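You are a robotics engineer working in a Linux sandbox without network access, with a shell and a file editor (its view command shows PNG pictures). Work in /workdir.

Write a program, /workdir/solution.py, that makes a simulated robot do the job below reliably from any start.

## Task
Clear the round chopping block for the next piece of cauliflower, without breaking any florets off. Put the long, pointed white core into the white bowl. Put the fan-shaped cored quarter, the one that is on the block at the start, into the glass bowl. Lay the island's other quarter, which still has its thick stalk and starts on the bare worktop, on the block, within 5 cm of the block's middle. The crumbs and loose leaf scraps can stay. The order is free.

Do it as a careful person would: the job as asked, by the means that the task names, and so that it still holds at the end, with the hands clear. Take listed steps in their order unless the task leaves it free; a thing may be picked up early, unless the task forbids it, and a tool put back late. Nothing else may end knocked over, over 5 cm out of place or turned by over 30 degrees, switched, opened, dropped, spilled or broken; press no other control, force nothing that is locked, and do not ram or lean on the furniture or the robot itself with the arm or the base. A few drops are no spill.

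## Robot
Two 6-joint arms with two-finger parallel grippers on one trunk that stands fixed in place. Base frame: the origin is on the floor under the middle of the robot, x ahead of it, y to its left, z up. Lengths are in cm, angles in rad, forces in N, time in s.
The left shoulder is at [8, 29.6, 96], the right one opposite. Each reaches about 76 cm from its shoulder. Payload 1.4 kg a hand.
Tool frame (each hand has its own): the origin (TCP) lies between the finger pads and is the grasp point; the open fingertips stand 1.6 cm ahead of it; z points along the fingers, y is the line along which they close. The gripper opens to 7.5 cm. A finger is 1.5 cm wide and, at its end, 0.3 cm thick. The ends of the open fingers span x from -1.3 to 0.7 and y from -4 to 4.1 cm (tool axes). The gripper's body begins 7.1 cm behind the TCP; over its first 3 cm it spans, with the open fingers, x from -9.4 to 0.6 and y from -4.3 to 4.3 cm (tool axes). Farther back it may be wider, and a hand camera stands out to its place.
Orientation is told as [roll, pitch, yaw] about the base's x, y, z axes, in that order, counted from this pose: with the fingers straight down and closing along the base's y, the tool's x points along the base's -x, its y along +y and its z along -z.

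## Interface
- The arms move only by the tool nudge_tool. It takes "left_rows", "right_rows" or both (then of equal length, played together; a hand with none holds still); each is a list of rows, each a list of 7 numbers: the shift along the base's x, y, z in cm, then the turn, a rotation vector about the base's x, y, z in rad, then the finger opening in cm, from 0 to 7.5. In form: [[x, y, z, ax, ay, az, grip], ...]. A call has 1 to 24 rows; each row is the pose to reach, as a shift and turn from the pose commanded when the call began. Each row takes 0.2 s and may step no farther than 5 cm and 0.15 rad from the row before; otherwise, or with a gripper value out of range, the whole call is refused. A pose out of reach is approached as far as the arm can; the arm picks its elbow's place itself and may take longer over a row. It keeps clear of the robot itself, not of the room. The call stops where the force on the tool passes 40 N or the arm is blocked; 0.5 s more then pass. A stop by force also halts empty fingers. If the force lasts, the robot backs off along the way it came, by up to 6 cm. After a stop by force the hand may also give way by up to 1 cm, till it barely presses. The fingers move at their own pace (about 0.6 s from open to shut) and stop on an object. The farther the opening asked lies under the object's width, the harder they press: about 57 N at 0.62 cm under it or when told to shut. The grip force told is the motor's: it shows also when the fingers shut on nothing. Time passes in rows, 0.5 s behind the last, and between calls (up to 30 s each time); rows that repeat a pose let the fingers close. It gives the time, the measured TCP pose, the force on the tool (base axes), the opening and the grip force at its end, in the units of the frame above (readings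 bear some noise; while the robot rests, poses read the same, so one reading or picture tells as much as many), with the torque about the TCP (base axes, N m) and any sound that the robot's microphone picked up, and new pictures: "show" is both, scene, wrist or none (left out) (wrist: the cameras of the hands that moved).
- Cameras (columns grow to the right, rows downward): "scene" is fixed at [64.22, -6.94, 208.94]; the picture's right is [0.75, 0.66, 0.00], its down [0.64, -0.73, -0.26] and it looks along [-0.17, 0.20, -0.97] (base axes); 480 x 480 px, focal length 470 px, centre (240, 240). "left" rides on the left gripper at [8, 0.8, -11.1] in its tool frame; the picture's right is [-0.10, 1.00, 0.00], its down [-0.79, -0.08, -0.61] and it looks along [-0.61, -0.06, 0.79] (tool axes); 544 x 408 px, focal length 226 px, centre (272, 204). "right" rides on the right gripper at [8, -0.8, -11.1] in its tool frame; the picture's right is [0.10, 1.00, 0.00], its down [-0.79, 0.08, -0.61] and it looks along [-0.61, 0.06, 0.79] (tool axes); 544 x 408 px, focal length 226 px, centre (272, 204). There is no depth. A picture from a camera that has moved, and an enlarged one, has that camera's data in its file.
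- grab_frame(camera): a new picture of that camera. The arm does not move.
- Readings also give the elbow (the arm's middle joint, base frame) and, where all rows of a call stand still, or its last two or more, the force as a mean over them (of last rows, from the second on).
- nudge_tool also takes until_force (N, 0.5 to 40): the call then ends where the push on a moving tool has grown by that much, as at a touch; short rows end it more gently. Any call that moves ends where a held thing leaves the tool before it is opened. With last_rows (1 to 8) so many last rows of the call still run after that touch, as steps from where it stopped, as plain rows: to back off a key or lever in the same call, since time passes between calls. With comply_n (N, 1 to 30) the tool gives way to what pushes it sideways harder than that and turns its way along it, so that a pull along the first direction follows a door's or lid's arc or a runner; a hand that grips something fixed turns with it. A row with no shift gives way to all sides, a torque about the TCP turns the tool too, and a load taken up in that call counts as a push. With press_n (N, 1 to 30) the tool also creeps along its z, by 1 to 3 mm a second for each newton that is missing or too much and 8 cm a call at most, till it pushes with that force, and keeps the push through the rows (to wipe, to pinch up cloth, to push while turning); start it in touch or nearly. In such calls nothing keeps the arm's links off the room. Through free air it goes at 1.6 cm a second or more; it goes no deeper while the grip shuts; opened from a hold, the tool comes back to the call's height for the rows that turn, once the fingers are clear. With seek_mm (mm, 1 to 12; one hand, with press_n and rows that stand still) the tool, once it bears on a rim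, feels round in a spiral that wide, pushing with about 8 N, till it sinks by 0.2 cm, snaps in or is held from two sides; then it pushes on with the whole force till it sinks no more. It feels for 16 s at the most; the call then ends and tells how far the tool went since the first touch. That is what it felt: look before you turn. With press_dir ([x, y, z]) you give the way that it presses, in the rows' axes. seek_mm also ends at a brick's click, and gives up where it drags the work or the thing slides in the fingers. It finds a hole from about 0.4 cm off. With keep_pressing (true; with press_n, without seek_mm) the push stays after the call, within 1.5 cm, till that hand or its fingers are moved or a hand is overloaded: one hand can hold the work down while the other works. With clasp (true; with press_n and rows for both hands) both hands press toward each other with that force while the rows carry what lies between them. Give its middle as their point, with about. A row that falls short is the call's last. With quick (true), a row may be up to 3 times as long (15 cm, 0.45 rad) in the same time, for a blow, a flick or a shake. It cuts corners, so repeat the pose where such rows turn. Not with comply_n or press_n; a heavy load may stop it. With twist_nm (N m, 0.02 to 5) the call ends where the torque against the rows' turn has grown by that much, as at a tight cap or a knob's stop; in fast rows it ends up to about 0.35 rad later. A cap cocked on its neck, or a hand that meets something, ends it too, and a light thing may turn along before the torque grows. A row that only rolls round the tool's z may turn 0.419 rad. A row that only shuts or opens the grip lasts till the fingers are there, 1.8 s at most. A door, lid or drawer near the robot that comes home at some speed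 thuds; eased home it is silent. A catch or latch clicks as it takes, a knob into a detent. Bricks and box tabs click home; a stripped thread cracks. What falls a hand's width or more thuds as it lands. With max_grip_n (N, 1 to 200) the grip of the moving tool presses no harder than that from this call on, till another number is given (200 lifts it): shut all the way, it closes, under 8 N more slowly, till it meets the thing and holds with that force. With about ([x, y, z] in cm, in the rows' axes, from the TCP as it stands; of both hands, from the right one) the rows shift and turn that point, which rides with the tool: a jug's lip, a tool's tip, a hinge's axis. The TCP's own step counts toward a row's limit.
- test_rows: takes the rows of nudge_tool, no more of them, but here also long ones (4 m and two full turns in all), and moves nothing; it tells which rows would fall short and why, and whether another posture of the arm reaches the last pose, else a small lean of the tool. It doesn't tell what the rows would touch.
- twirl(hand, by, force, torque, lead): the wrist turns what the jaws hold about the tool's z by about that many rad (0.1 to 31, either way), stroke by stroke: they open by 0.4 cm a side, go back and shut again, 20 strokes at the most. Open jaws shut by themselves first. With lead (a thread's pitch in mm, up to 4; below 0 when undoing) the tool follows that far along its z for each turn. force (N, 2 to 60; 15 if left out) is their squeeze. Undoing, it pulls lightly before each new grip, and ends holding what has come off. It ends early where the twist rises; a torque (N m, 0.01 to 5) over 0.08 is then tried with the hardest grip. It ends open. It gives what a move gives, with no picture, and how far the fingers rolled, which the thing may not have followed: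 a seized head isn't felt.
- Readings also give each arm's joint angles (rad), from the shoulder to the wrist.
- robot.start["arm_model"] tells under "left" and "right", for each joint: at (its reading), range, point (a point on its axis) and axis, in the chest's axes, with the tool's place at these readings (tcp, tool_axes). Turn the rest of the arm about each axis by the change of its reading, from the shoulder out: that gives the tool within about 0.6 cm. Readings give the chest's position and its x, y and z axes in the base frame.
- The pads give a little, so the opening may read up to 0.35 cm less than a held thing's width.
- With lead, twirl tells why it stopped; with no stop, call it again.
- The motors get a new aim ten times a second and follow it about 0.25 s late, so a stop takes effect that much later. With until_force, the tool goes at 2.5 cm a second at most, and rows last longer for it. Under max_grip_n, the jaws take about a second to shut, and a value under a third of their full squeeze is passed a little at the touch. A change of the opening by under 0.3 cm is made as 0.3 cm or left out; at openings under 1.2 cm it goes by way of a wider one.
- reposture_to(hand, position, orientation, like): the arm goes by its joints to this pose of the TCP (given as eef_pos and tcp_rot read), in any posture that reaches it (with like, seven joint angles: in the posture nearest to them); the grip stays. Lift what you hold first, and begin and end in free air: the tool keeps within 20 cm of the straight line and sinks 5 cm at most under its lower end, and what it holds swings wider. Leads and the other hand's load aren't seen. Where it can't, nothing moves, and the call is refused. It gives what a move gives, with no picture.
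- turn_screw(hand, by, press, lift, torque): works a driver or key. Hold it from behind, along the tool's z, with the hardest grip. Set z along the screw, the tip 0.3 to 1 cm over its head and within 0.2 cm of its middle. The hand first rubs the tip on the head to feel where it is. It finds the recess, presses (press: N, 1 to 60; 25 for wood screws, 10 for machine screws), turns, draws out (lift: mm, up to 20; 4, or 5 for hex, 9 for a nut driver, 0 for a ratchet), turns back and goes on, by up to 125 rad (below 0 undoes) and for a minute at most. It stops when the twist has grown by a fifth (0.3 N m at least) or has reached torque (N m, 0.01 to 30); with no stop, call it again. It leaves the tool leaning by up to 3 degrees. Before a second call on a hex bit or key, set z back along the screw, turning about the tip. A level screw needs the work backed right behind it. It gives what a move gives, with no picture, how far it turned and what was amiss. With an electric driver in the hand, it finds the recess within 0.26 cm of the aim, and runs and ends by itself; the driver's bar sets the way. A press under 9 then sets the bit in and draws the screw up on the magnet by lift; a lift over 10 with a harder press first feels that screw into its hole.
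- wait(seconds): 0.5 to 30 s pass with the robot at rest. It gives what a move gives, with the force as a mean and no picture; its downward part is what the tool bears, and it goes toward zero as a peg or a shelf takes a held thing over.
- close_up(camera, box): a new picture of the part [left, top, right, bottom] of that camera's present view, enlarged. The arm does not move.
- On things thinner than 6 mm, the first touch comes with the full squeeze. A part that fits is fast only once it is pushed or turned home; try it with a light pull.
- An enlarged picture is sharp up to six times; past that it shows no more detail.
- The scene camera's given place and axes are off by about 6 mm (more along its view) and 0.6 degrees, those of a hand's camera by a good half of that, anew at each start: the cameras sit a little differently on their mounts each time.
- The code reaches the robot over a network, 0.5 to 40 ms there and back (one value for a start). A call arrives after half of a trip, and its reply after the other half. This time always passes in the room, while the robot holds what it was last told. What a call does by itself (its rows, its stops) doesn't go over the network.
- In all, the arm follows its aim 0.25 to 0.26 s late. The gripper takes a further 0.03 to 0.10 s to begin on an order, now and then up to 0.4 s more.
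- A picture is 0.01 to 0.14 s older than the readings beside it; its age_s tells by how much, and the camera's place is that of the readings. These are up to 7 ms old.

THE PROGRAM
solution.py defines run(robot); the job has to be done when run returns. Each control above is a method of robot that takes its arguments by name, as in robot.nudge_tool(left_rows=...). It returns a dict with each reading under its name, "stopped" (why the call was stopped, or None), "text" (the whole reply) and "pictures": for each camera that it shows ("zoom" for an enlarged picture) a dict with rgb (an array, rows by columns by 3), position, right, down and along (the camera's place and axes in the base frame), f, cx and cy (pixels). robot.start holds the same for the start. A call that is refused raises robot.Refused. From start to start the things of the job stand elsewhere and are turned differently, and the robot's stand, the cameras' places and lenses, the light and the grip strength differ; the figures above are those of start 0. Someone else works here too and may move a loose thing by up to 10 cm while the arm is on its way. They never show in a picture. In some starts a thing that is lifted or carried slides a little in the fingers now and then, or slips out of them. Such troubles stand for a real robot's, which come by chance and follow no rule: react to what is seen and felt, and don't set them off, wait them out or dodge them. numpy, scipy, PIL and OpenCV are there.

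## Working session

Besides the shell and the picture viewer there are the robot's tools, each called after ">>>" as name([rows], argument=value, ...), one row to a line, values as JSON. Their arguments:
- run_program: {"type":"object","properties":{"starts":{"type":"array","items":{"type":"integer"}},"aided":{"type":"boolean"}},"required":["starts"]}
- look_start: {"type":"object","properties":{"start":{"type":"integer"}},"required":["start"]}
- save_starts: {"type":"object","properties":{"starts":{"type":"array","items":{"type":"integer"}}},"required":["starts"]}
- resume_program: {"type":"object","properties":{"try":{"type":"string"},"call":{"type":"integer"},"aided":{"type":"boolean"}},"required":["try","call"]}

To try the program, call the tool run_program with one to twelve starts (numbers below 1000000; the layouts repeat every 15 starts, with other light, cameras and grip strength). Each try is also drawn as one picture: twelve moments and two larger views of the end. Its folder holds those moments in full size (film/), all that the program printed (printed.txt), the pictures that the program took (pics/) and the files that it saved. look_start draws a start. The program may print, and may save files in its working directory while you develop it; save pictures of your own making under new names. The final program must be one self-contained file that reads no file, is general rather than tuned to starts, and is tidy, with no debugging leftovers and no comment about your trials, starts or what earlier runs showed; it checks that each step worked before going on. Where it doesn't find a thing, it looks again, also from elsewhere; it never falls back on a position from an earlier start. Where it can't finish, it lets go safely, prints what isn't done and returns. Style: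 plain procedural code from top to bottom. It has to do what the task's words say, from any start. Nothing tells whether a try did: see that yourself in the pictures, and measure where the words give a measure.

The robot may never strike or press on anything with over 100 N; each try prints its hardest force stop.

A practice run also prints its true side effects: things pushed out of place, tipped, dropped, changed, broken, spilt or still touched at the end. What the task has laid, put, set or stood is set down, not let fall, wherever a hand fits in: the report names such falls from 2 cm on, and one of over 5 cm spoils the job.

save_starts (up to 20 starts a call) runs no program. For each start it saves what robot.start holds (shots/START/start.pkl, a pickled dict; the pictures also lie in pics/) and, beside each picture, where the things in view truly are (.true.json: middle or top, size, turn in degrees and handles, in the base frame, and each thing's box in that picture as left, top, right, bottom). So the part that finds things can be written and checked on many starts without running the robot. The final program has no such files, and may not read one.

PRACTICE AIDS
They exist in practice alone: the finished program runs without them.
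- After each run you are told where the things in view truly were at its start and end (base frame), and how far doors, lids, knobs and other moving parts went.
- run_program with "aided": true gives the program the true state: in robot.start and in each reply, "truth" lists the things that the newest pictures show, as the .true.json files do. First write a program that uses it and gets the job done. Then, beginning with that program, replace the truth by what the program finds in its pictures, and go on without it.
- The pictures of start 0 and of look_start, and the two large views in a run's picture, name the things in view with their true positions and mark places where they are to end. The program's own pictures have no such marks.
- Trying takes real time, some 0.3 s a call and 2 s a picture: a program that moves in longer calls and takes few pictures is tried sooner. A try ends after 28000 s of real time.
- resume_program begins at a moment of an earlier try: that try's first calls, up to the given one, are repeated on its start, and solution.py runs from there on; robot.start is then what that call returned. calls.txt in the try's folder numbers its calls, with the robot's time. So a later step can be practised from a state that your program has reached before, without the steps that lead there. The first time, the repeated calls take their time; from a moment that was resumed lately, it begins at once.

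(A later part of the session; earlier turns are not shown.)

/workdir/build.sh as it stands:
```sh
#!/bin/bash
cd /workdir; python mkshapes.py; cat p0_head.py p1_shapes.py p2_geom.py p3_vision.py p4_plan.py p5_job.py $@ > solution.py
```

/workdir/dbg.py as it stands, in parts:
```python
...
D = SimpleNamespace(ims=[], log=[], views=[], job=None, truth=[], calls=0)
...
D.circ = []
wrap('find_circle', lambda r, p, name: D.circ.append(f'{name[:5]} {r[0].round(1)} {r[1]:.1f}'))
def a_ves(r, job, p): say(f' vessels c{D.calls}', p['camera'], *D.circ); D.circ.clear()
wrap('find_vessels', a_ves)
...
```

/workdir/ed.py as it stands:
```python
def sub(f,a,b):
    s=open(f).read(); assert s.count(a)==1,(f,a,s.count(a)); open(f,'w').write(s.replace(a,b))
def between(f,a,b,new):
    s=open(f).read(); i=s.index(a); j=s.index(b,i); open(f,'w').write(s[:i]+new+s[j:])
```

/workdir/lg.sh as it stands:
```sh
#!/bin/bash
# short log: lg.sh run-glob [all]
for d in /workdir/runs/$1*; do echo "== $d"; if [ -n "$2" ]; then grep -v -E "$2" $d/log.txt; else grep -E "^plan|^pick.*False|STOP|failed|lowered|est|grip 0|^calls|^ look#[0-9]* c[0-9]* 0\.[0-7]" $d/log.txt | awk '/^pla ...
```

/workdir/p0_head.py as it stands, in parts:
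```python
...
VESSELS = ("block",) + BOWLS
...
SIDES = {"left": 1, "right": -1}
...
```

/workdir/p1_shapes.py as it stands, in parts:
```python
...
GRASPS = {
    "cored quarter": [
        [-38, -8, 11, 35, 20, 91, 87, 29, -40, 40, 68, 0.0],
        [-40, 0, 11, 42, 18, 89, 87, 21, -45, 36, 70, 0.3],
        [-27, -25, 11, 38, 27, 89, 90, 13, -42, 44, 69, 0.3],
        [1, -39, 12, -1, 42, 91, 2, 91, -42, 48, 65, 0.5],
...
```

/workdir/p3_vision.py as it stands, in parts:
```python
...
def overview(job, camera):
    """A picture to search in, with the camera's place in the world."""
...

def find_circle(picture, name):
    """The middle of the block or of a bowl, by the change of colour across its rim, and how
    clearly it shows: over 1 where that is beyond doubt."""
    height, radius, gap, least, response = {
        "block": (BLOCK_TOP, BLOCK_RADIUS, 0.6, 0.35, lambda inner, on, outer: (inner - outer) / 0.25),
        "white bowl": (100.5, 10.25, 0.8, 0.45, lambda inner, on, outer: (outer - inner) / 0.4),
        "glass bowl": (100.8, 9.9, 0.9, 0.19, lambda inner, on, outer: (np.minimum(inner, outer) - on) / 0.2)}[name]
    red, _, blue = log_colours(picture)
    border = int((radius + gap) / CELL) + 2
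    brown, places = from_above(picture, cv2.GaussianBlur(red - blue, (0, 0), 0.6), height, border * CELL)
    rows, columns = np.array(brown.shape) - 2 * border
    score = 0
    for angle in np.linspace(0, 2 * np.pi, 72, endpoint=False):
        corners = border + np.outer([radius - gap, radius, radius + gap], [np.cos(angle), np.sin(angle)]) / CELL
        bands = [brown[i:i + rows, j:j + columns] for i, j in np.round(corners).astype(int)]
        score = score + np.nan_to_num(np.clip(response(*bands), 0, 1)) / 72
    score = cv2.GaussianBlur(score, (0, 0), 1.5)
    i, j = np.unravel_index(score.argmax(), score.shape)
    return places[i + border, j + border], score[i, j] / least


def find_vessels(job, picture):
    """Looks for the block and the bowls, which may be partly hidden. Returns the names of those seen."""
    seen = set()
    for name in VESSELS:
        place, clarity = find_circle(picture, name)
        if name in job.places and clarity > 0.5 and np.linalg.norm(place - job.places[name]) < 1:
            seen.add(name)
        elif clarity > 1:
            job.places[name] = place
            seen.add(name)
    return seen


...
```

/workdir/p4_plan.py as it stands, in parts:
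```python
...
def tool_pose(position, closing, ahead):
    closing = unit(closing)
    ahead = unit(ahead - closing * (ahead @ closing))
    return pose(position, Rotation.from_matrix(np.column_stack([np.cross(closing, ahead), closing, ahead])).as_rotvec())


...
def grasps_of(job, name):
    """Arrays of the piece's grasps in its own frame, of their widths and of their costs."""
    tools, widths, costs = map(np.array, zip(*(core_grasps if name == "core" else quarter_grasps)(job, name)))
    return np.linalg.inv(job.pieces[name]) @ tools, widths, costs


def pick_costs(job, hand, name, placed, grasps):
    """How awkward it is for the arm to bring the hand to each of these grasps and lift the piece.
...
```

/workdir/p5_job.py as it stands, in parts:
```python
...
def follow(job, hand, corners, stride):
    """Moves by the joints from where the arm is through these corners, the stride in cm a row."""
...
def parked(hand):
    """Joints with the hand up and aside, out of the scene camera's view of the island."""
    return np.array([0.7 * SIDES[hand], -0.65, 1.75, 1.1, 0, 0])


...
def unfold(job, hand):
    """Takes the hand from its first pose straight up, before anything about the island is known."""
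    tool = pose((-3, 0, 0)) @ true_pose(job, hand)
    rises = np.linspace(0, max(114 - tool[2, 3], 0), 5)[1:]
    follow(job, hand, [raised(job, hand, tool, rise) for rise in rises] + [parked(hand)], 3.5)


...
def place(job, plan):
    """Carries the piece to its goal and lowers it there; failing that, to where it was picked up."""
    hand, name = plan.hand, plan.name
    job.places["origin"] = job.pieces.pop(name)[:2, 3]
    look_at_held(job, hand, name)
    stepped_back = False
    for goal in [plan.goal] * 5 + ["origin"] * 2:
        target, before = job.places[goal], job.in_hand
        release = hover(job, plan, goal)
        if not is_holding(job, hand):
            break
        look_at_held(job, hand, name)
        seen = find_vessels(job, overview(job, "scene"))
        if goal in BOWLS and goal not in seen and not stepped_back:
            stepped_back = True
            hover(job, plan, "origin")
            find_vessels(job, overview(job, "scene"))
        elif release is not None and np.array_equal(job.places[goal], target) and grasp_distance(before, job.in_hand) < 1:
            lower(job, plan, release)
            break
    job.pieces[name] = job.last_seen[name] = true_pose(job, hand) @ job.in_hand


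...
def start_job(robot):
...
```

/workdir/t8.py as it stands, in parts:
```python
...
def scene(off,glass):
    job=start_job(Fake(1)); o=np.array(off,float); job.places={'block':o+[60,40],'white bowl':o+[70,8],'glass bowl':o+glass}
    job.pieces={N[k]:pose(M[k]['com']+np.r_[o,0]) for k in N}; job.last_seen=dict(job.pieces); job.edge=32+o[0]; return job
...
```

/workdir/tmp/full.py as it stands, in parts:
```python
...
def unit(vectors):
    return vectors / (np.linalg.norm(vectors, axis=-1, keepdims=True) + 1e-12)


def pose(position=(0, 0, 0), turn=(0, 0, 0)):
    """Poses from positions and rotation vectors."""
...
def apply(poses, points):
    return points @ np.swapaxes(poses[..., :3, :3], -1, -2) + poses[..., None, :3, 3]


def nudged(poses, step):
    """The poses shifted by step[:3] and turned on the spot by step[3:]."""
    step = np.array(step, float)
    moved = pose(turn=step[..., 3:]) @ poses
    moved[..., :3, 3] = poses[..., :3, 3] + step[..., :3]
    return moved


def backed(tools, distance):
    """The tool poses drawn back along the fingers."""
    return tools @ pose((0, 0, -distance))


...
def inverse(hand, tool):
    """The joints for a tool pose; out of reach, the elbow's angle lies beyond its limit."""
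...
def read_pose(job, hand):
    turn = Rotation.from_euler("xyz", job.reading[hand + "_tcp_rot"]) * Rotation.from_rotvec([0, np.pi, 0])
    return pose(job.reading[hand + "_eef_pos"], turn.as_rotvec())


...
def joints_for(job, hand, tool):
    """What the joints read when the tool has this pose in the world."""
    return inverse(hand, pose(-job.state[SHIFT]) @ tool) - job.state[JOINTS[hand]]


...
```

>>> run_program(starts=[134,149], aided=true)

```text
start 134: the program ran to its end; ended at 297 s after 204 calls; force stops 0; side effects: none; picture: runs/026_start134/film.png
truly, at the start (base frame, cm): cauliflower core middle [56.2, 14.8, 102.0], turned 90.0 degrees; white bowl middle [70.0, -22.0, 95.9], turned 90.0 degrees; cored cauliflower quarter middle [55.4, -3.2, 105.4], turned 90.0 degrees; glass bowl middle [45.0, -33.2, 96.1], turned 158.0 degrees; cauliflower quarter middle [40.0, -11.1, 98.4], turned -90.0 degrees; chopping block top [60.0, 10.0, 99.2], turned 90.0 degrees; cauliflower floret middle [37.8, -14.0, 96.5], turned -90.0 degrees; cauliflower leaf middle [42.7, -14.8, 96.7], turned -90.0 degrees; cauliflower floret middle [37.2, -12.6, 94.4], turned -90.0 degrees; cauliflower floret middle [42.6, -13.6, 96.4], turned -90.0 degrees; cauliflower floret middle [42.8, -12.4, 94.2], turned -90.0 degrees; cauliflower floret middle [37.3, -9.0, 94.0], turned -90.0 degrees; east island top drawer middle [55.2, 35.0, 76.2], slid to 0.0 (shut 0.0, open 42.0); cauliflower floret middle [42.3, -8.6, 93.9], turned -90.0 degrees; sheet pan middle [66.4, 42.8, 92.6], turned 72.0 degrees
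truly, at the end (base frame, cm): cauliflower core middle [69.9, -22.2, 95.6], turned 125.0 degrees; white bowl middle [70.0, -22.0, 95.9], turned 90.0 degrees; cored cauliflower quarter middle [43.8, -33.1, 98.1], turned 91.0 degrees; glass bowl middle [45.1, -33.2, 96.1], turned 158.0 degrees; cauliflower quarter middle [40.6, -11.1, 98.4], turned -73.0 degrees; chopping block top [60.0, 10.0, 99.2], turned 90.0 degrees; cauliflower floret middle [40.9, -31.4, 97.1], turned 91.0 degrees; cauliflower floret middle [46.6, -38.1, 97.7], turned 91.0 degrees; cauliflower floret middle [43.5, -36.8, 95.5], turned 91.0 degrees; cauliflower floret middle [42.0, -33.2, 94.7], turned 91.0 degrees; cauliflower floret middle [45.7, -29.8, 95.8], turned 91.0 degrees; cauliflower floret middle [48.1, -35.7, 95.6], turned 91.0 degrees; cauliflower floret middle [47.6, -31.7, 94.9], turned 91.0 degrees; cauliflower leaf middle [47.6, -28.7, 94.7], turned 91.0 degrees; cauliflower floret middle [39.3, -14.5, 96.5], turned -73.0 degrees; cauliflower floret middle [38.4, -13.4, 94.4], turned -73.0 degrees
truly, parts that move: east island top drawer slides from 0 (shut) to 420 (open) mm: 0 at the start, 0 to 0 on the way, 0 at the end
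Not done: the stalk quarter was not seen on the middle of the block.

start 149: the program ran to its end; ended at 396 s after 281 calls; force stops 0; side effects: none; picture: runs/026_start149/film.png
truly, at the start (base frame, cm): cauliflower core middle [56.2, 14.8, 102.0], turned 90.0 degrees; white bowl middle [70.0, -22.0, 95.9], turned 90.0 degrees; cored cauliflower quarter middle [55.4, -3.2, 105.4], turned 90.0 degrees; glass bowl middle [45.0, -33.2, 96.1], turned 158.0 degrees; cauliflower quarter middle [40.0, -11.1, 98.4], turned -90.0 degrees; chopping block top [60.0, 10.0, 99.2], turned 90.0 degrees; cauliflower floret middle [37.8, -14.0, 96.5], turned -90.0 degrees; cauliflower leaf middle [42.7, -14.8, 96.7], turned -90.0 degrees; cauliflower floret middle [37.2, -12.6, 94.4], turned -90.0 degrees; cauliflower floret middle [42.6, -13.6, 96.4], turned -90.0 degrees; cauliflower floret middle [42.8, -12.4, 94.2], turned -90.0 degrees; cauliflower floret middle [37.3, -9.0, 94.0], turned -90.0 degrees; east island top drawer middle [55.2, 35.0, 76.2], slid to 0.0 (shut 0.0, open 42.0); cauliflower floret middle [42.3, -8.6, 93.9], turned -90.0 degrees; sheet pan middle [66.4, 42.8, 92.6], turned 72.0 degrees
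truly, at the end (base frame, cm): cauliflower core middle [69.6, -21.8, 95.6], turned 128.0 degrees; white bowl middle [70.0, -22.0, 95.9], turned 90.0 degrees; cored cauliflower quarter middle [43.7, -31.7, 98.6], turned 71.0 degrees; glass bowl middle [45.0, -33.2, 96.1], turned 158.0 degrees; cauliflower quarter middle [60.2, 9.3, 106.3], turned -74.0 degrees; cauliflower floret middle [44.4, -37.2, 97.1], turned 71.0 degrees; cauliflower floret middle [41.7, -34.6, 95.7], turned 71.0 degrees; cauliflower floret middle [41.4, -29.1, 98.4], turned 71.0 degrees; cauliflower floret middle [41.4, -30.7, 95.7], turned 71.0 degrees; cauliflower floret middle [46.2, -35.2, 94.9], turned 71.0 degrees; cauliflower floret middle [46.2, -28.9, 96.2], turned 71.0 degrees; cauliflower floret middle [47.1, -31.1, 94.7], turned 71.0 degrees; cauliflower leaf middle [48.1, -28.3, 94.8], turned 71.0 degrees; cauliflower crumb middle [56.2, 21.4, 99.3], turned 90.0 degrees
truly, parts that move: east island top drawer slides from 0 (shut) to 420 (open) mm: 0 at the start, 0 to 0 on the way, 0 at the end
```

```bash
cd /workdir; ./lg.sh 026_start134 'match|vessels' | sed -n '/survey c4/,$p' | tail -62
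```

```text
survey c49 ['cored quarter', 'stalk quarter', 'core'] {'cored quarter'}
plan core left 15.1/12.9 g[-12 -13 10] z[ 0.56 -0. -0.83] y[ 0.83 -0. 0.56] rel z 102.1 tilt 104
plan relay ('left', np.float64(2.0), array([54.9, -3. ]), np.float64(0.22211154927384663))
 look#14 c51 0.97/1 step [-1.3 0.1 -1.6] 4d miss [ 5.69 3.42 -8. ] [ 9. -36. -1.] w7.5 lag [ 0. -0.3 -0.3] T[56.2, 14.8, 102.0] y90 t0
plan core left 0.5/1.3 g[-8 -7 8] z[ 0.29 -0.56 -0.77] y[0.94 0. 0.35] rel z 101.6 tilt 8
 look#15 c54 0.92/3 step [-0.1 0.1 -0. ] 3d miss [-0.49 0.11 -6.54] [-2. 1. 0.] w6.01 lag [ 0. 0.3 -0.1] T[56.2, 14.8, 102.0] y90 t0
 look#16 c58 0.90/1 step [-0. -0.1 0.2] 0d miss [-0.25 0.38 -3.92] [ 1. 0. -0.] w6.01 lag [-0.4 0.1 0.5] T[56.2, 14.8, 102.0] y90 t0
 look#17 c62 0.86/3 step [ 0. -0. 0.2] 2d miss [-0.51 0.42 -2.65] [ 1. -1. 1.] w6.01 lag [-0.1 0.3 0.6] T[56.2, 14.8, 102.0] y90 t0
 look#18 c65 0.89/1 step [-0. -0. 0.] 1d miss [-0.43 0.37 -0.73] [ 0. -1. -1.] w6.01 lag [-0.2 0.2 0.8] T[56.2, 14.8, 102.0] y90 t0
 touched c70 lag 2.8 over plan [-0.1 0.07 0.04] F [3.9, 0.6, 8.0]
 grip 0 c71 w3.22 F26.4 dz 0.0
pick c74 True
 lowered c86 off [ 0.4 -0.3 -1.2] com [ 55. -3.2 100.4] F [-9.5, 5.6, -4.3]
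 est [ 53.9 -0.9 101.4] T[54.3, -0.9, 102.1] y109 t4
placed c87 [ 55. -3.2 100.4]
 grip 6.0 c88 w6.01 F0.0 dz 0.4
survey c99 ['cored quarter', 'stalk quarter', 'core'] {'cored quarter'}
plan core right 3.4/2.0 g[-10 -13 9] z[ 0.41 0.25 -0.88] y[0.86 0.21 0.46] rel z 99.0 tilt 58
 look#26 c102 0.95/1 step [-0.5 -0. -0.3] 2d miss [ 0.08 0.99 -10.83] [-2. -1. 1.] w7.5 lag [ 0.2 0.2 -0.1] T[54.3, -0.8, 102.0] y109 t3
plan core right 1.9/2.0 g[-10 -13 9] z[ 0.41 0.25 -0.88] y[0.86 0.21 0.46] rel z 98.9 tilt 57
 look#27 c106 1.00/1 step [ 0.3 0.2 -0.2] 1d miss [ 0.21 0.04 -6.08] [ 1. -1. 0.] w5.98 lag [-0.2 -0.1 0.4] T[54.3, -0.8, 102.0] y109 t3
 look#28 c110 0.98/1 step [0. 0.1 0. ] 1d miss [ 0.3 0.53 -4.5 ] [ 0. -0. 0.] w5.98 lag [ 0.1 -0.3 -0.4] T[54.3, -0.8, 102.0] y109 t3
 look#29 c114 0.97/1 step [ 0.1 -0.1 -0.1] 1d miss [-0.03 0.12 -2.06] [ 1. -0. 0.] w5.98 lag [ 0. -0.3 0.3] T[54.3, -0.8, 102.0] y109 t3
 look#30 c118 0.95/1 step [-0.1 -0.1 0. ] 0d miss [ 0.1 0.58 -2.6 ] [-0. -0. 0.] w5.98 lag [-0.2 -0.3 1.1] T[54.3, -0.8, 102.0] y109 t3
 look#31 c122 0.98/1 step [ 0.1 -0.1 -0.1] 0d miss [ 0.04 0.52 -0.8 ] [ 0. -0. -0.] w5.98 lag [-0.2 -0.1 -0.6] T[54.3, -0.8, 102.0] y109 t3
 touched c126 lag 2.9 over plan [0.64 0.39 0.89] F [4.1, 0.1, 9.1]
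 grip 0 c127 w3.13 F25.7 dz 0.0
pick c130 True
 lowered c145 off [ 0.7 0.1 -0.8] com [ 71.3 -22.5 98.2] F [-5.7, -1.8, -1.2]
 est [ 69.2 -20.9 97.4] T[69.5, -21.0, 97.5] y112 t68
placed c146 [ 71.3 -22.5 98.2]
 grip 6.0 c147 w6.01 F0.1 dz -0.3
survey c155 ['cored quarter', 'stalk quarter', 'core'] {'cored quarter', 'core'}
plan stalk quarter left 1.4/1.2 g[ 1 -24 19] z[ 0.92 0.06 -0.38] y[0.27 0.61 0.75] rel z 102.6 tilt 1
 look#33 c158 0.90/2 step [-0.5 0.9 -0.2] 2d miss [ -3.04 5.23 -12.46] [ 0. -3. -5.] w7.5 lag [ 0. -0.2 -0.2] T[40.0, -11.1, 98.4] y-90 t0
plan stalk quarter left -0.1/1.2 g[ 1 -24 19] z[ 0.92 0.07 -0.38] y[0.26 0.61 0.75] rel z 102.6 tilt 2
 look#34 c162 0.88/3 step [-0.1 -0.2 0. ] 0d miss [-0.05 0.02 -6.04] [-0. 1. 1.] w7.5 lag [ 0.1 0.1 -0.1] T[40.0, -11.1, 98.4] y-90 t0
 look#35 c166 0.88/3 step [0.1 0.1 0.2] 1d miss [ 0.25 -0.12 -3.61] [ 1. -0. 1.] w7.5 lag [0.1 0.4 1.3] T[40.0, -11.1, 98.4] y-90 t0
 look#36 c170 0.86/3 step [-0. -0. 0.2] 14d miss [ 0.46 0.19 -2.3 ] [ 7. -11. 5.] w7.5 lag [ 0.1 0.4 -0.2] T[40.5, -11.1, 98.4] y-74 t0
 look#37 c173 0.95/1 step [-0. 0.1 0.1] 1d miss [-1.73 6.32 -6.11] [ 5. -8. -20.] w7.5 lag [-0.2 0.3 1. ] T[40.6, -11.1, 98.4] y-73 t0
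 look#38 c177 0.97/1 step [ 0. -0. -0.] 1d miss [-2.17 7.08 -6.54] [ 5. -9. -23.] w7.5 lag [-0.2 0.2 0.9] T[40.6, -11.1, 98.4] y-73 t0
 look#39 c179 0.94/1 step [ 0. -0. 0.] 0d miss [-2.48 7.13 -6.66] [ 6. -9. -26.] w7.5 lag [-0.2 0.3 0.9] T[40.6, -11.1, 98.4] y-73 t0
 look#40 c183 0.93/1 step [ 0.1 -0.1 0.1] 1d miss [-1.45 6.86 -4.56] [ 5. -7. -19.] w7.5 lag [-0. 0.4 0.9] T[40.6, -11.1, 98.4] y-73 t0
 look#41 c186 0.95/1 step [0.1 0. 0. ] 0d miss [-1.75 7.22 -4.71] [ 5. -8. -22.] w7.5 lag [0.1 0.5 0.9] T[40.6, -11.1, 98.4] y-73 t0
 look#42 c188 0.97/1 step [-0.1 -0.1 -0.1] 0d miss [-1.91 7.55 -4.75] [ 5. -8. -22.] w7.5 lag [0.1 0.5 0.8] T[40.6, -11.1, 98.4] y-73 t0
 look#43 c192 0.91/1 step [ 0. 0. -0.] 1d miss [-0.89 7.15 -2.67] [ 4. -7. -16.] w7.5 lag [-0.1 0.3 0.9] T[40.6, -11.1, 98.4] y-73 t0
 look#44 c195 1.00/1 step [-0. -0. -0.] 0d miss [-1.77 7.97 -3.26] [ 5. -8. -23.] w7.5 lag [-0. 0.4 0.8] T[40.6, -11.1, 98.4] y-73 t0
 look#45 c196 1.00/1 step [ 0. -0. -0.] 0d miss [-1.77 7.96 -3.26] [ 5. -8. -23.] w7.5 lag [-0. 0.4 0.8] T[40.6, -11.1, 98.4] y-73 t0
pick c196 False
 grip 7.5 c197 w7.5 F0.1 dz 5.1
survey c204 ['cored quarter', 'stalk quarter', 'core'] {'cored quarter', 'core'}
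plan None stalk quarter
plan relay None
calls 204
```

```bash
cd /workdir && ./lg.sh 026_start149
```

```text
== /workdir/runs/026_start149
plan cored quarter right 1.7/2.3 g[-46 4 17] z[ 0.84 0. -0.54] y[-0.54 -0.02 -0.84] rel z 97.9 tilt 32
 grip 0 c24 w6.64 F27.7 dz 0.0
 lowered c44 off [ 0. -0.1 -1.5] com [ 44.7 -31.2 96.6] F [-3.9, 0.3, 0.1]
 est [ 45.9 -32.4 99.4] T[45.3, -32.7, 99.9] y75 t27
plan core left 0.5/1.4 g[-8 -7 8] z[ 0.29 -0.57 -0.77] y[ 0.94 -0.01 0.35] rel z 101.6 tilt 8
 grip 0 c80 w3.18 F24.8 dz 0.0
 lowered c94 off [ 0.6 -0.2 -0.8] com [ 55.1 -1.4 100.7] F [-11.2, 6.7, -5.6]
 est [ 55. -1.2 101.7] T[54.8, -0.5, 102.1] y114 t2
plan core right 2.5/1.9 g[-10 -12 9] z[ 0.51 0.25 -0.83] y[0.74 0.36 0.56] rel z 98.6 tilt 51
 grip 0 c133 w3.16 F26.0 dz 0.0
 lowered c172 off [0. 0.1 0.8] com [ 54.7 -0.4 102.9] F [-0.7, -0.6, -2.9]
 est [ 54.2 -0.4 103.7] T[55.0, -0.5, 102.9] y105 t28
plan core right 2.6/1.9 g[ -9 -13 8] z[ 0.54 0.18 -0.83] y[0.78 0.26 0.56] rel z 98.7 tilt 53
 grip 0 c208 w3.14 F27.0 dz 0.0
 lowered c225 off [ 0.6 0.1 -0.2] com [ 69.6 -20.7 98.6] F [-2.9, -0.2, -2.6]
 est [ 68.5 -21.3 97.9] T[69.1, -22.0, 97.8] y124 t62
plan stalk quarter right 0.0/1.2 g[ 1 -24 19] z[ 0.94 0. -0.35] y[0.28 0.6 0.75] rel z 102.6 tilt 1
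 grip 0 c257 w6.96 F23.7 dz 0.0
 look#54 c260 0.76/3 step [0.1 0.3 0.4] 3d miss [ 0.49 -0.2 -0.04] [-2. 1. 1.] w6.96 lag [0.7 0.6 2.9] T[40.0, -10.8, 100.9] y-88 t4
 lowered c271 off [0.3 0.4 1.1] com [ 59.7 12. 103.8] F [-1.5, -1.1, -1.5]
 est [ 60.1 9.9 107.4] T[60.2, 9.8, 106.3] y-73 t5
calls 281
```

```bash
cd /workdir && ./lg.sh 026_start149 'match' | sed -n '/grip 0 c133/,/placed c17/p'; ./lg.sh 026_start149 'match' | sed -n '/grip 0 c208/,/placed c22/p'; cat t23.py; sed -n '134,146p' runs/026_start149/calls.txt | cut -c1-200
```

```text
 grip 0 c133 w3.16 F26.0 dz 0.0
pick c136 True
 vessels c142 scene block [59.2 11.5] 2.2 glass [ 43.9 -31.4] 1.8 white [ 43.9 -31.7] 1.2
 vessels c148 scene block [59.2 11.5] 2.2 glass [ 43.9 -31.4] 2.0 white [ 68.8 -20.3] 2.0
 vessels c153 scene block [59.2 11.5] 2.2 glass [ 43.9 -31.4] 1.8 white [ 43.9 -31.7] 1.2
 vessels c159 scene block [59.2 11.5] 2.2 glass [ 43.9 -31.4] 2.0 white [ 68.8 -20.3] 2.0
 vessels c162 scene block [59.2 11.5] 2.2 glass [ 43.9 -31.4] 1.8 white [ 43.9 -31.7] 1.2
 vessels c165 scene block [59.2 11.5] 2.0 glass [ 43.9 -31.4] 2.4 white [ 68.8 -20.3] 2.0
 lowered c172 off [0. 0.1 0.8] com [ 54.7 -0.4 102.9] F [-0.7, -0.6, -2.9]
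 est [ 54.2 -0.4 103.7] T[55.0, -0.5, 102.9] y105 t28
placed c173 [ 54.7 -0.4 102.9]
 grip 0 c208 w3.14 F27.0 dz 0.0
pick c211 True
 vessels c216 scene block [59.2 11.5] 2.2 glass [ 43.9 -31.4] 1.8 white [ 68.8 -20.3] 1.2
 lowered c225 off [ 0.6 0.1 -0.2] com [ 69.6 -20.7 98.6] F [-2.9, -0.2, -2.6]
 est [ 68.5 -21.3 97.9] T[69.1, -22.0, 97.8] y124 t62
placed c226 [ 69.6 -20.7 98.6]
from t6 import *
import sys
ims=[]
for a in sys.argv[1:]:
    d,cs=a.split(':'); L=[l for l in open(f'runs/{d}/log.txt') if l.startswith((' look',' fingers'))]; V=pickle.load(open(f'runs/{d}/views.pkl','rb'))
    for c in cs.split(','):
        v=V[[i for i,l in enumerate(L) if f' c{c} ' in l][0]]; p=v['picture']; mesh=[m for m in map(piece_mesh,GOALS) if len(m[0])==v['n']][0]; k=1.5 if v['n']<150 else 1; x0,y0=(150,30) if k>1 else (85,0)
        A=np.array([[k,0,-k*x0],[0,k,-k*y0]]); im=cv2.warpAffine(p['rgb'][...,::-1],A,(375,400),flags=cv2.INTER_CUBIC); im=(255*(im/255.)**.7).astype(np.uint8)
        for q in pixels(p,outline(p,mesh,v['placed'],v['screens'],count=70)[0]): cv2.circle(im,tuple(np.int32((q*k+A[:,2])*8)),8,(0,0,255),-1,cv2.LINE_AA,3)
        cv2.putText(im,f'{d} {c}',(2,14),0,.5,(0,255,0),1); ims.append(im)
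sheet(ims,'tmp/a.png',4,375)
134 202.4 s nudge_tool
135 204.0 s nudge_tool
136 205.3 s nudge_tool
137 207.8 s nudge_tool
138 208.6 s nudge_tool
139 212.5 s nudge_tool
140 213.2 s nudge_tool
141 213.9 s nudge_tool
142 213.9 s grab_frame
143 217.1 s nudge_tool
144 218.0 s nudge_tool
145 222.3 s nudge_tool
146 223.3 s nudge_tool
```

```bash
cd /workdir && cat > e1.py <<'E'
from ed import *
between('p3_vision.py','def find_circle(','    height, radius, gap, least','''def find_circle(picture, name, around, within):
    """The middle of the block or of a bowl, within this distance around a place, by the change of
    colour across its rim, and how clearly it shows: over 1 where that is beyond doubt."""
''')
between('p3_vision.py','    score = cv2.GaussianBlur(score, (0, 0), 1.5)','        if name in job.places and clarity','''    places = places[border:-border, border:-border]
    score = cv2.GaussianBlur(score, (0, 0), 1.5) * (np.linalg.norm(places - around, axis=2) < within)
    return places[np.unravel_index(score.argmax(), score.shape)], score.max() / least


def find_vessels(job, picture, within=np.inf):
    """Looks for the block and the bowls, which may be partly hidden, within this distance of where
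    they were. Returns the names of those seen."""
    seen = set()
    for name in VESSELS:
        place, clarity = find_circle(picture, name, job.places.get(name, 0), within)
''')
sub('p5_job.py','seen = find_vessels(job, overview(job, "scene"))','seen = find_vessels(job, overview(job, "scene"), 12)')
sub('p5_job.py','            find_vessels(job, overview(job, "scene"))','            find_vessels(job, overview(job, "scene"), 12)')
sub('dbg.py',"lambda r, p, name: D.circ","lambda r, p, name, *a: D.circ")
sub('dbg.py',"def a_ves(r, job, p):","def a_ves(r, job, p, *a):")
E
python e1.py; ./build.sh; python t23.py 026_start134:162,166,170,173 025_start119:115,118,120,122
```

```text
Traceback (most recent call last):
  File "/workdir/t23.py", line 8, in <module>
    A=np.array([[k,0,-k*x0],[0,k,-k*y0]]); im=cv2.warpAffine(p['rgb'][...,::-1],A,(375,400),flags=cv2.INTER_CUBIC); im=(255*(im/255.)**.7).astype(np.uint8)
                                              ~~~~~~~~~~~~~~^^^^^^^^^^^^^^^^^^^^^^^^^^^^^^^^^^^^^^^^^^^^^^^^^^^^^^
cv2.error: OpenCV(4.12.0) /io/opencv/modules/imgproc/src/imgwarp.cpp:2729: error: (-215:Assertion failed) (M0.type() == CV_32F || M0.type() == CV_64F) && M0.rows == 2 && M0.cols == 3 in function 'warpAffine'
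```

View /workdir/tmp/a.png

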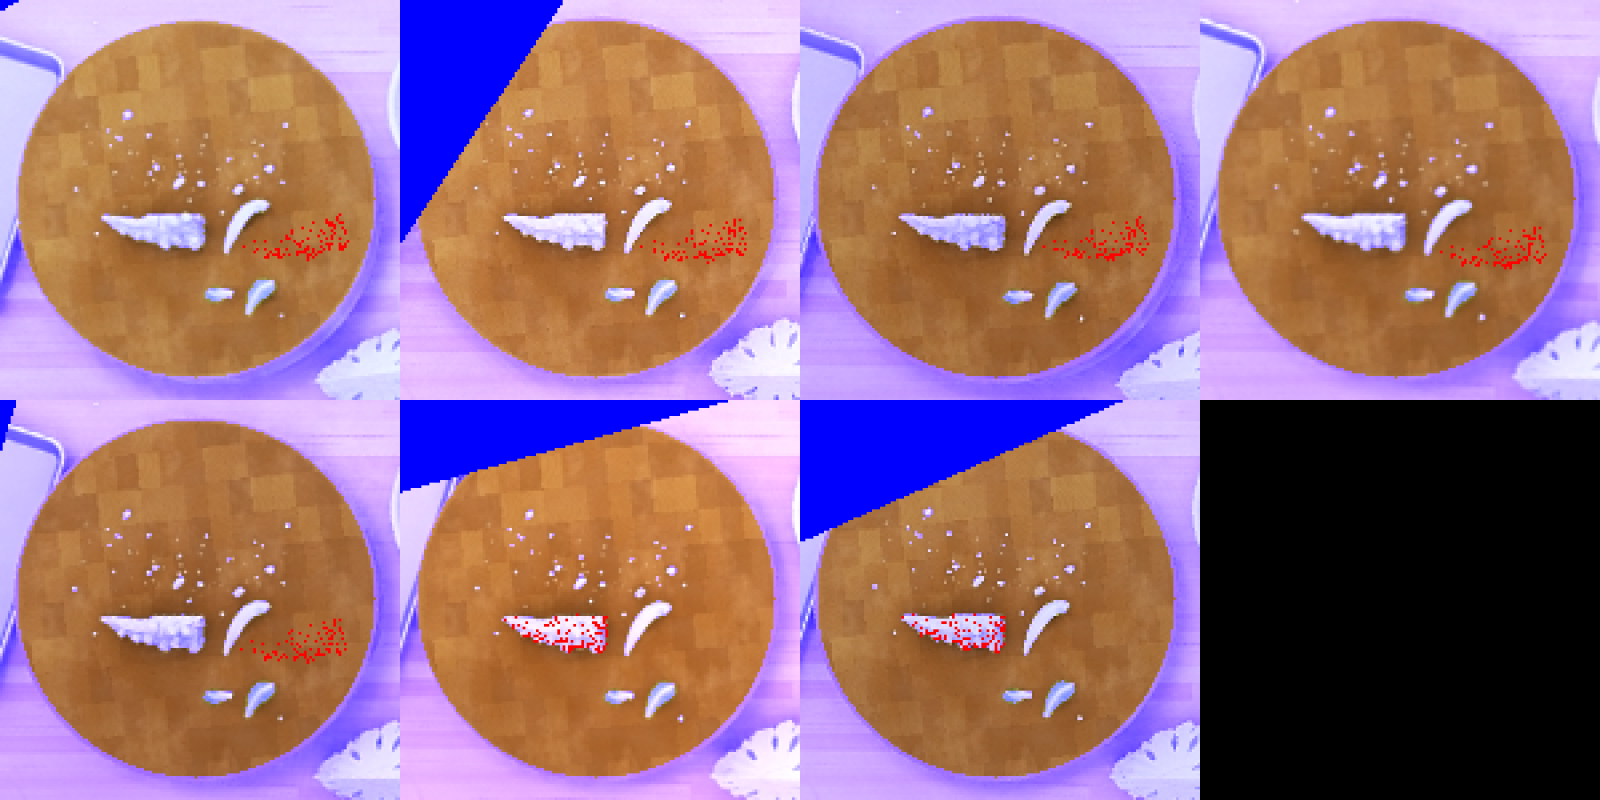

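```bash
cd /workdir && sed -i 's/else 1; x0/else 1.0; x0/' t23.py && python t23.py 026_start134:162,166,170,173 025_start119:115,118,120,122; grep -h -E "look#3[3-7]" runs/026_start134/log.txt | sed -E 's/ +/ /g'
```

```text
 look#33 c158 0.90/2 step [-0.5 0.9 -0.2] 2d miss [ -3.04 5.23 -12.46] [ 0. -3. -5.] dq [ 0.3 0.7 0.1 -1.6 -1.7 2.3] w7.5 lag [ 0. -0.2 -0.2] T[40.0, -11.1, 98.4] y-90 t0
 look#34 c162 0.88/3 step [-0.1 -0.2 0. ] 0d miss [-0.05 0.02 -6.04] [-0. 1. 1.] dq [ 0.1 0.6 -0. -1.4 -1.7 2.7] w7.5 lag [ 0.1 0.1 -0.1] T[40.0, -11.1, 98.4] y-90 t0
 look#35 c166 0.88/3 step [0.1 0.1 0.2] 1d miss [ 0.25 -0.12 -3.61] [ 1. -0. 1.] dq [-0. 0.6 0.2 -1.3 -1.5 2.7] w7.5 lag [0.1 0.4 1.3] T[40.0, -11.1, 98.4] y-90 t0
 look#36 c170 0.86/3 step [-0. -0. 0.2] 14d miss [ 0.46 0.19 -2.3 ] [ 7. -11. 5.] dq [-0.1 0.5 0.3 -1.3 -1.6 2.8] w7.5 lag [ 0.1 0.4 -0.2] T[40.5, -11.1, 98.4] y-74 t0
 look#37 c173 0.95/1 step [-0. 0.1 0.1] 1d miss [-1.73 6.32 -6.11] [ 5. -8. -20.] dq [-0.1 0.6 0.2 -1. -1.7 3. ] w7.5 lag [-0.2 0.3 1. ] T[40.6, -11.1, 98.4] y-73 t0
```

View /workdir/tmp/a.png

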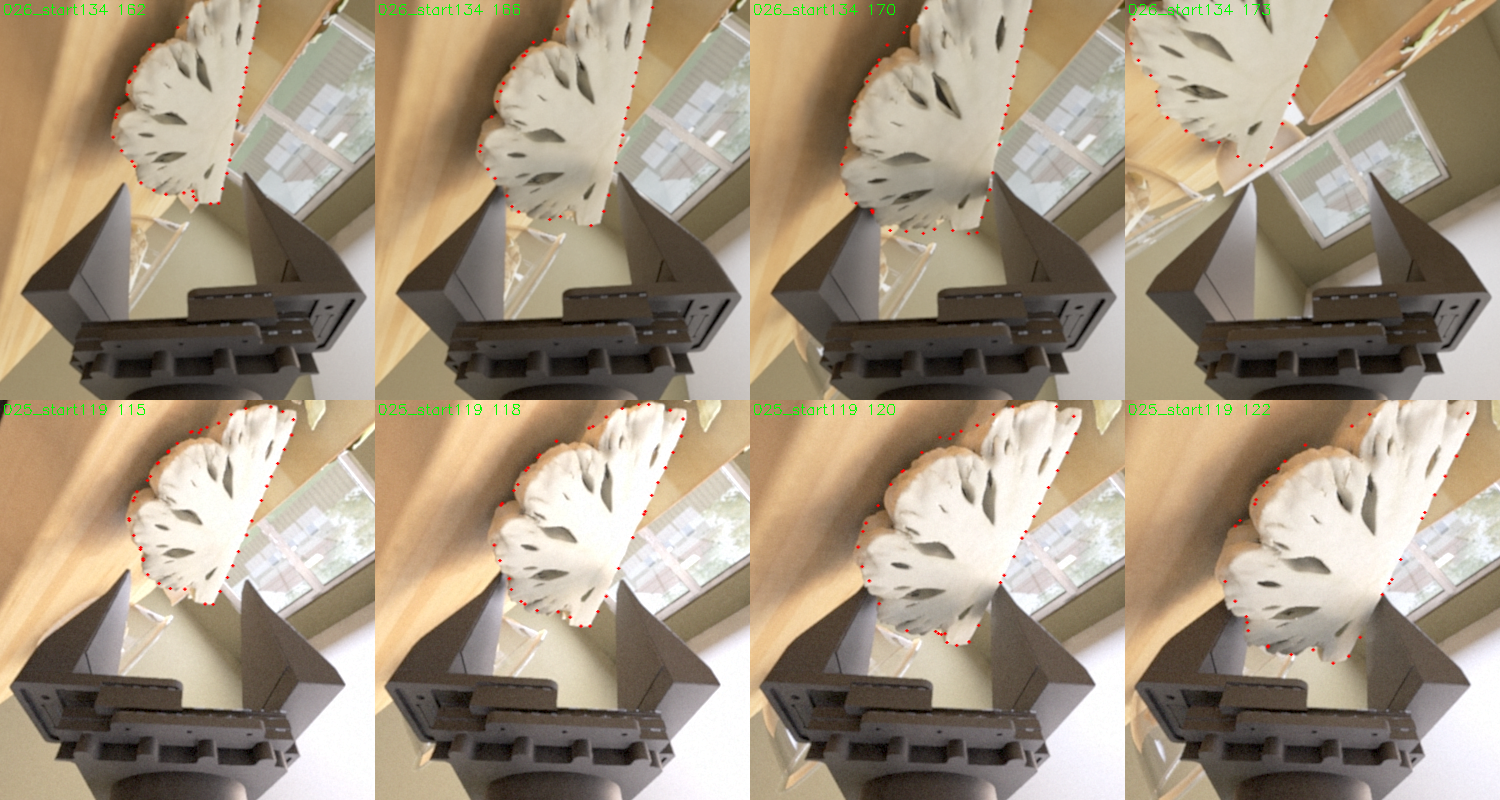

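```bash
cd /workdir && cat > t40.py <<'E'
from t8 import *
np.set_printoptions(suppress=True,linewidth=200)
job=scene((0,-30),(45,-3.2))
for name in ('stalk quarter','cored quarter'):
    c,f=job.meshes[name]; w=np.random.default_rng(0).dirichlet([1,1,1],60); P=np.einsum('wk,fkd->fwd',w,c[f]).reshape(-1,3)
    for row in np.array(GRASPS[name])[:(2 if 'stalk' in name else 10)]:
      for ang in ((-24,0,24) if 'stalk' in name else (0,)):
        G=tool_pose(row[:3]/10,row[3:6],row[6:9])@pose(turn=(0,np.radians(ang),0)); o=[]
        for d in (6,5,4,3.5,3,2.5,2,1.5,1,.5,0):
            L=apply(np.linalg.inv(backed(G,d)),P); m=(L[:,2]<1.9)&(L[:,0]<1.0)&(L[:,0]>-0.7-(1.6-L[:,2]))
            o.append(f'{L[m,1].min():5.1f}..{L[m,1].max():4.1f}' if m.any() else '     -     ')
        print(name[:5],row[:3].astype(int),ang,'|'.join(o))
for glass in ((45,-3.2),(46,1.5),(42.7,-9.6)):
  for off in ((0,-30),(0,0)):
    job=scene(off,glass); job.pieces={'stalk quarter':job.pieces['stalk quarter']}; Q=job.pieces['stalk quarter']; o=[]
    for a in (-40,-30,-20,-10,0,5,10,15,20,30,40):
        job.pieces['stalk quarter']=job.last_seen['stalk quarter']=nudged(Q,[.02*a*(a>0),0,0,0,0,np.radians(a)])
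        g,_,own=grasps_of(job,'stalk quarter')
        o.append('/'.join(f'{(own+pick_costs(job,h,"stalk quarter",job.pieces["stalk quarter"],g)).min():.1f}' for h in SIDES))
    print(off,glass,'  '.join(o))
E
python t40.py
```

```text
stalk [  1 -24  19] -24  -3.4..-1.9| -3.8..-0.1| -3.9.. 2.2| -4.0.. 3.1| -4.0.. 3.7| -4.0.. 3.7| -4.0.. 3.7| -4.0.. 3.7| -4.0.. 3.7| -4.0.. 3.7| -4.0.. 3.7
stalk [  1 -24  19] 0      -     | -3.2..-0.2| -3.5.. 1.8| -3.6.. 2.8| -3.8.. 3.5| -3.8.. 3.6| -3.8.. 3.6| -3.8.. 3.6| -3.8.. 3.6| -3.8.. 3.6| -3.8.. 3.6
stalk [  1 -24  19] 24      -     | -2.4.. 1.0| -3.3.. 2.7| -3.5.. 3.2| -3.6.. 3.4| -3.6.. 3.5| -3.7.. 3.5| -3.7.. 3.5| -3.8.. 3.5| -3.9.. 3.5| -3.9.. 3.5
stalk [  2 -27  20] -24  -3.1..-2.7| -3.4..-0.3| -3.6.. 2.4| -3.8.. 3.6| -3.8.. 3.6| -3.8.. 3.6| -3.8.. 3.6| -3.8.. 3.6| -3.8.. 3.6| -3.8.. 3.6| -3.8.. 3.6
stalk [  2 -27  20] 0      -     | -3.2..-0.2| -3.5.. 2.1| -3.5.. 3.2| -3.6.. 3.5| -3.6.. 3.5| -3.6.. 3.5| -3.6.. 3.5| -3.6.. 3.5| -3.6.. 3.5| -3.6.. 3.5
stalk [  2 -27  20] 24      -     | -1.8.. 1.5| -2.7.. 3.0| -3.3.. 3.2| -3.5.. 3.4| -3.6.. 3.4| -3.6.. 3.4| -3.6.. 3.4| -3.6.. 3.4| -3.6.. 3.4| -3.6.. 3.4
cored [-38  -8  11] 0      -     |     -     |     -     |     -     |     -     |     -     | -3.2.. 3.0| -3.3.. 3.3| -3.4.. 3.4| -3.5.. 3.5| -3.6.. 3.6
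cored [-40   0  11] 0      -     |     -     |     -     |     -     |     -     | -2.7.. 3.1| -3.2.. 3.2| -3.3.. 3.3| -3.4.. 3.4| -3.5.. 3.6| -3.6.. 3.7
cored [-27 -25  11] 0      -     |     -     |     -     |     -     |     -     |     -     | -3.2.. 3.2| -3.4.. 3.4| -3.4.. 3.5| -3.4.. 3.6| -3.5.. 3.8
cored [  1 -39  12] 0      -     |     -     | -1.6.. 0.2| -1.9.. 1.9| -2.1.. 2.4| -2.4.. 2.6| -2.7.. 2.9| -2.9.. 3.1| -3.1.. 3.2| -3.4.. 3.5| -3.5.. 3.6
cored [-13 -37  14] 0      -     |     -     |     -     |     -     |     -     |     -     | -3.0.. 3.1| -3.3.. 3.2| -3.5.. 3.4| -3.6.. 3.5| -3.6.. 3.6
cored [-43  15  13] 0      -     |     -     | -0.6.. 2.0| -1.6.. 2.4| -2.2.. 2.6| -2.5.. 2.7| -2.7.. 3.0| -3.0.. 3.1| -3.2.. 3.2| -3.4.. 3.4| -3.5.. 3.5
cored [-46   4  17] 0      -     |     -     |     -     |     -     |     -     |     -     | -2.7.. 2.3| -3.0.. 2.9| -3.2.. 3.2| -3.4.. 3.3| -3.6.. 3.4
cored [-42  15  15] 0      -     |     -     | -1.8.. 0.9| -2.1.. 1.7| -2.4.. 2.2| -2.6.. 2.6| -2.8.. 2.8| -3.0.. 3.0| -3.2.. 3.2| -3.5.. 3.3| -3.7.. 3.4
cored [ -5 -46  17] 0      -     |     -     |     -     |     -     | -1.3.. 1.7| -2.2.. 1.9| -2.4.. 2.1| -2.6.. 2.7| -2.9.. 2.9| -3.1.. 3.0| -3.2.. 3.3
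cored [-40 -15  15] 0      -     |     -     |     -     |     -     |     -     |     -     |     -     |     -     | -3.3.. 3.2| -3.5.. 3.4| -3.6.. 3.5
(0, -30) (45, -3.2) 0.2/0.7  0.2/0.3  0.2/0.2  0.2/0.2  0.3/0.3  0.4/0.4  1.4/1.4  4.1/4.1  inf/inf  inf/inf  inf/inf
(0, 0) (45, -3.2) 0.2/2.5  0.2/2.6  0.2/0.8  0.2/0.2  0.3/0.3  0.4/0.4  1.4/1.4  4.1/4.1  inf/inf  inf/inf  inf/inf
(0, -30) (46, 1.5) 0.2/0.7  0.2/0.3  0.2/0.2  0.3/0.3  1.9/1.9  inf/inf  inf/inf  inf/inf  inf/inf  inf/inf  inf/inf
(0, 0) (46, 1.5) 0.2/2.6  0.2/2.4  0.2/2.4  0.3/2.2  1.9/1.9  inf/inf  inf/inf  inf/inf  inf/inf  inf/inf  inf/inf
(0, -30) (42.7, -9.6) 0.2/0.7  0.2/0.3  0.2/0.2  0.2/0.2  0.3/0.2  0.3/0.2  0.4/0.2  1.4/0.2  2.6/0.2  inf/0.2  inf/0.2
(0, 0) (42.7, -9.6) 0.2/2.4  0.2/2.5  0.2/0.7  0.2/0.2  0.2/0.2  0.2/0.2  0.2/0.2  0.2/0.2  0.2/0.2  0.2/0.2  0.3/0.2
```

```bash
cd /workdir && ls runs/026_start134; head -c 600 runs/026_start134/calls.txt; ls runs/026_start134/pics | head -5; cat runs/026_start134/pics/0*_left.json | head -c 600
```

```text
calls.txt
film
film.png
fits0.png
fits1.png
fits2.png
log.txt
pics
printed.txt
solution.py
views.pkl
1 3.5 s nudge_tool
2 6.8 s nudge_tool
3 6.8 s grab_frame
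4 6.9 s close_up
5 7.2 s close_up
6 7.4 s close_up
7 22.6 s nudge_tool
8 22.6 s grab_frame
9 32.2 s nudge_tool
10 33.1 s nudge_tool
11 33.8 s nudge_tool
12 33.8 s grab_frame
13 35.4 s nudge_tool
14 36.3 s nudge_tool
15 37.0 s nudge_tool
16 37.0 s grab_frame
17 38.4 s nudge_tool
18 39.3 s nudge_tool
19 39.3 s grab_frame
20 40.5 s nudge_tool
21 40.5 s grab_frame
22 46.5 s nudge_tool
23 48.2 s nudge_tool
24 49.7 s nudge_tool
25 49.7 s grab_frame
26 52.3 s nudge_tool
27 56.4 s nudge_tool
28 57.5 s nudge_tool
29 57.5 s grab_frame
30 57.6 s gr000_left.json
000_left.png
000_right.json
000_right.png
000_scene.json
{"position": [15.63, 47.02, 114.5], "right": [0.0939, 0.9955, 0.0078], "down": [0.7889, -0.0792, 0.6094], "along": [0.6073, -0.0511, -0.7929], "f": 225.7, "cx": 272.0, "cy": 204.0, "age_s": 0.1}{"position": [52.38, 31.29, 114.65], "right": [0.8946, -0.0773, 0.44], "down": [-0.442, -0.2977, 0.8462], "along": [0.0656, -0.9516, -0.3004], "f": 225.7, "cx": 272.0, "cy": 204.0, "age_s": 0.101}{"position": [52.57, 29.42, 111.81], "right": [0.9318, -0.0411, 0.3606], "down": [-0.3533, -0.3302, 0.8754], "along": [0.0832, -0.943, -0.3222], "f": 225.7, "cx": 272.0, "cy": 204.0, "age_s": 0.094}{"position":
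```

```bash
cd /workdir && cat > expF.py <<'E'


# EXPERIMENT
import pickle
class Rec:
    def __init__(s, r, job): s.r = r; s.start = r.start; s.Refused = r.Refused; s.log = []; s.cmd = {h: read_pose(job, h) for h in SIDES}; s.tag = None
    def nudge_tool(s, **kw):
        r = s.r.nudge_tool(**kw)
        h = [h for h in SIDES if h + '_rows' in kw][0]
        s.cmd[h] = nudged(s.cmd[h], kw[h + '_rows'][-1][:6])
        s.log.append(dict(hand=h, tag=s.tag, cmd=s.cmd[h], rows=kw[h + '_rows'], r={k: v for k, v in r.items() if k != 'pictures'}))
        return r
def run(robot):
    job = start_job(robot); job.robot = R = Rec(robot, job); rng = np.random.default_rng(0)
    try:
        for hand in SIDES: unfold(job, hand)
        for hand, p in (('left', (33, -5, 112)), ('right', (33, -20, 112)), ('left', (33, 15, 112))):
            G = tool_pose(np.array(p, float), np.array([.27, .61, .75]), np.array([.92, .07, -.38]))
            R.tag = None; follow(job, hand, [joints_for(job, hand, G)], 3.5); R.tag = p
            for k in range(45):
                d = unit(rng.normal(size=3)) * rng.choice([0.3, 0.8, 2.0]) - 0.15 * (read_pose(job, hand) - G)[:3, 3]
                follow(job, hand, [inverse(hand, pose(d) @ read_pose(job, hand))], 0.6)
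            R.tag = None; follow(job, hand, [parked(hand)], 3.5)
    finally:
        pickle.dump(R.log, open('log.pkl', 'wb'))
E
./build.sh expF.py
```

```text
(no output)
```

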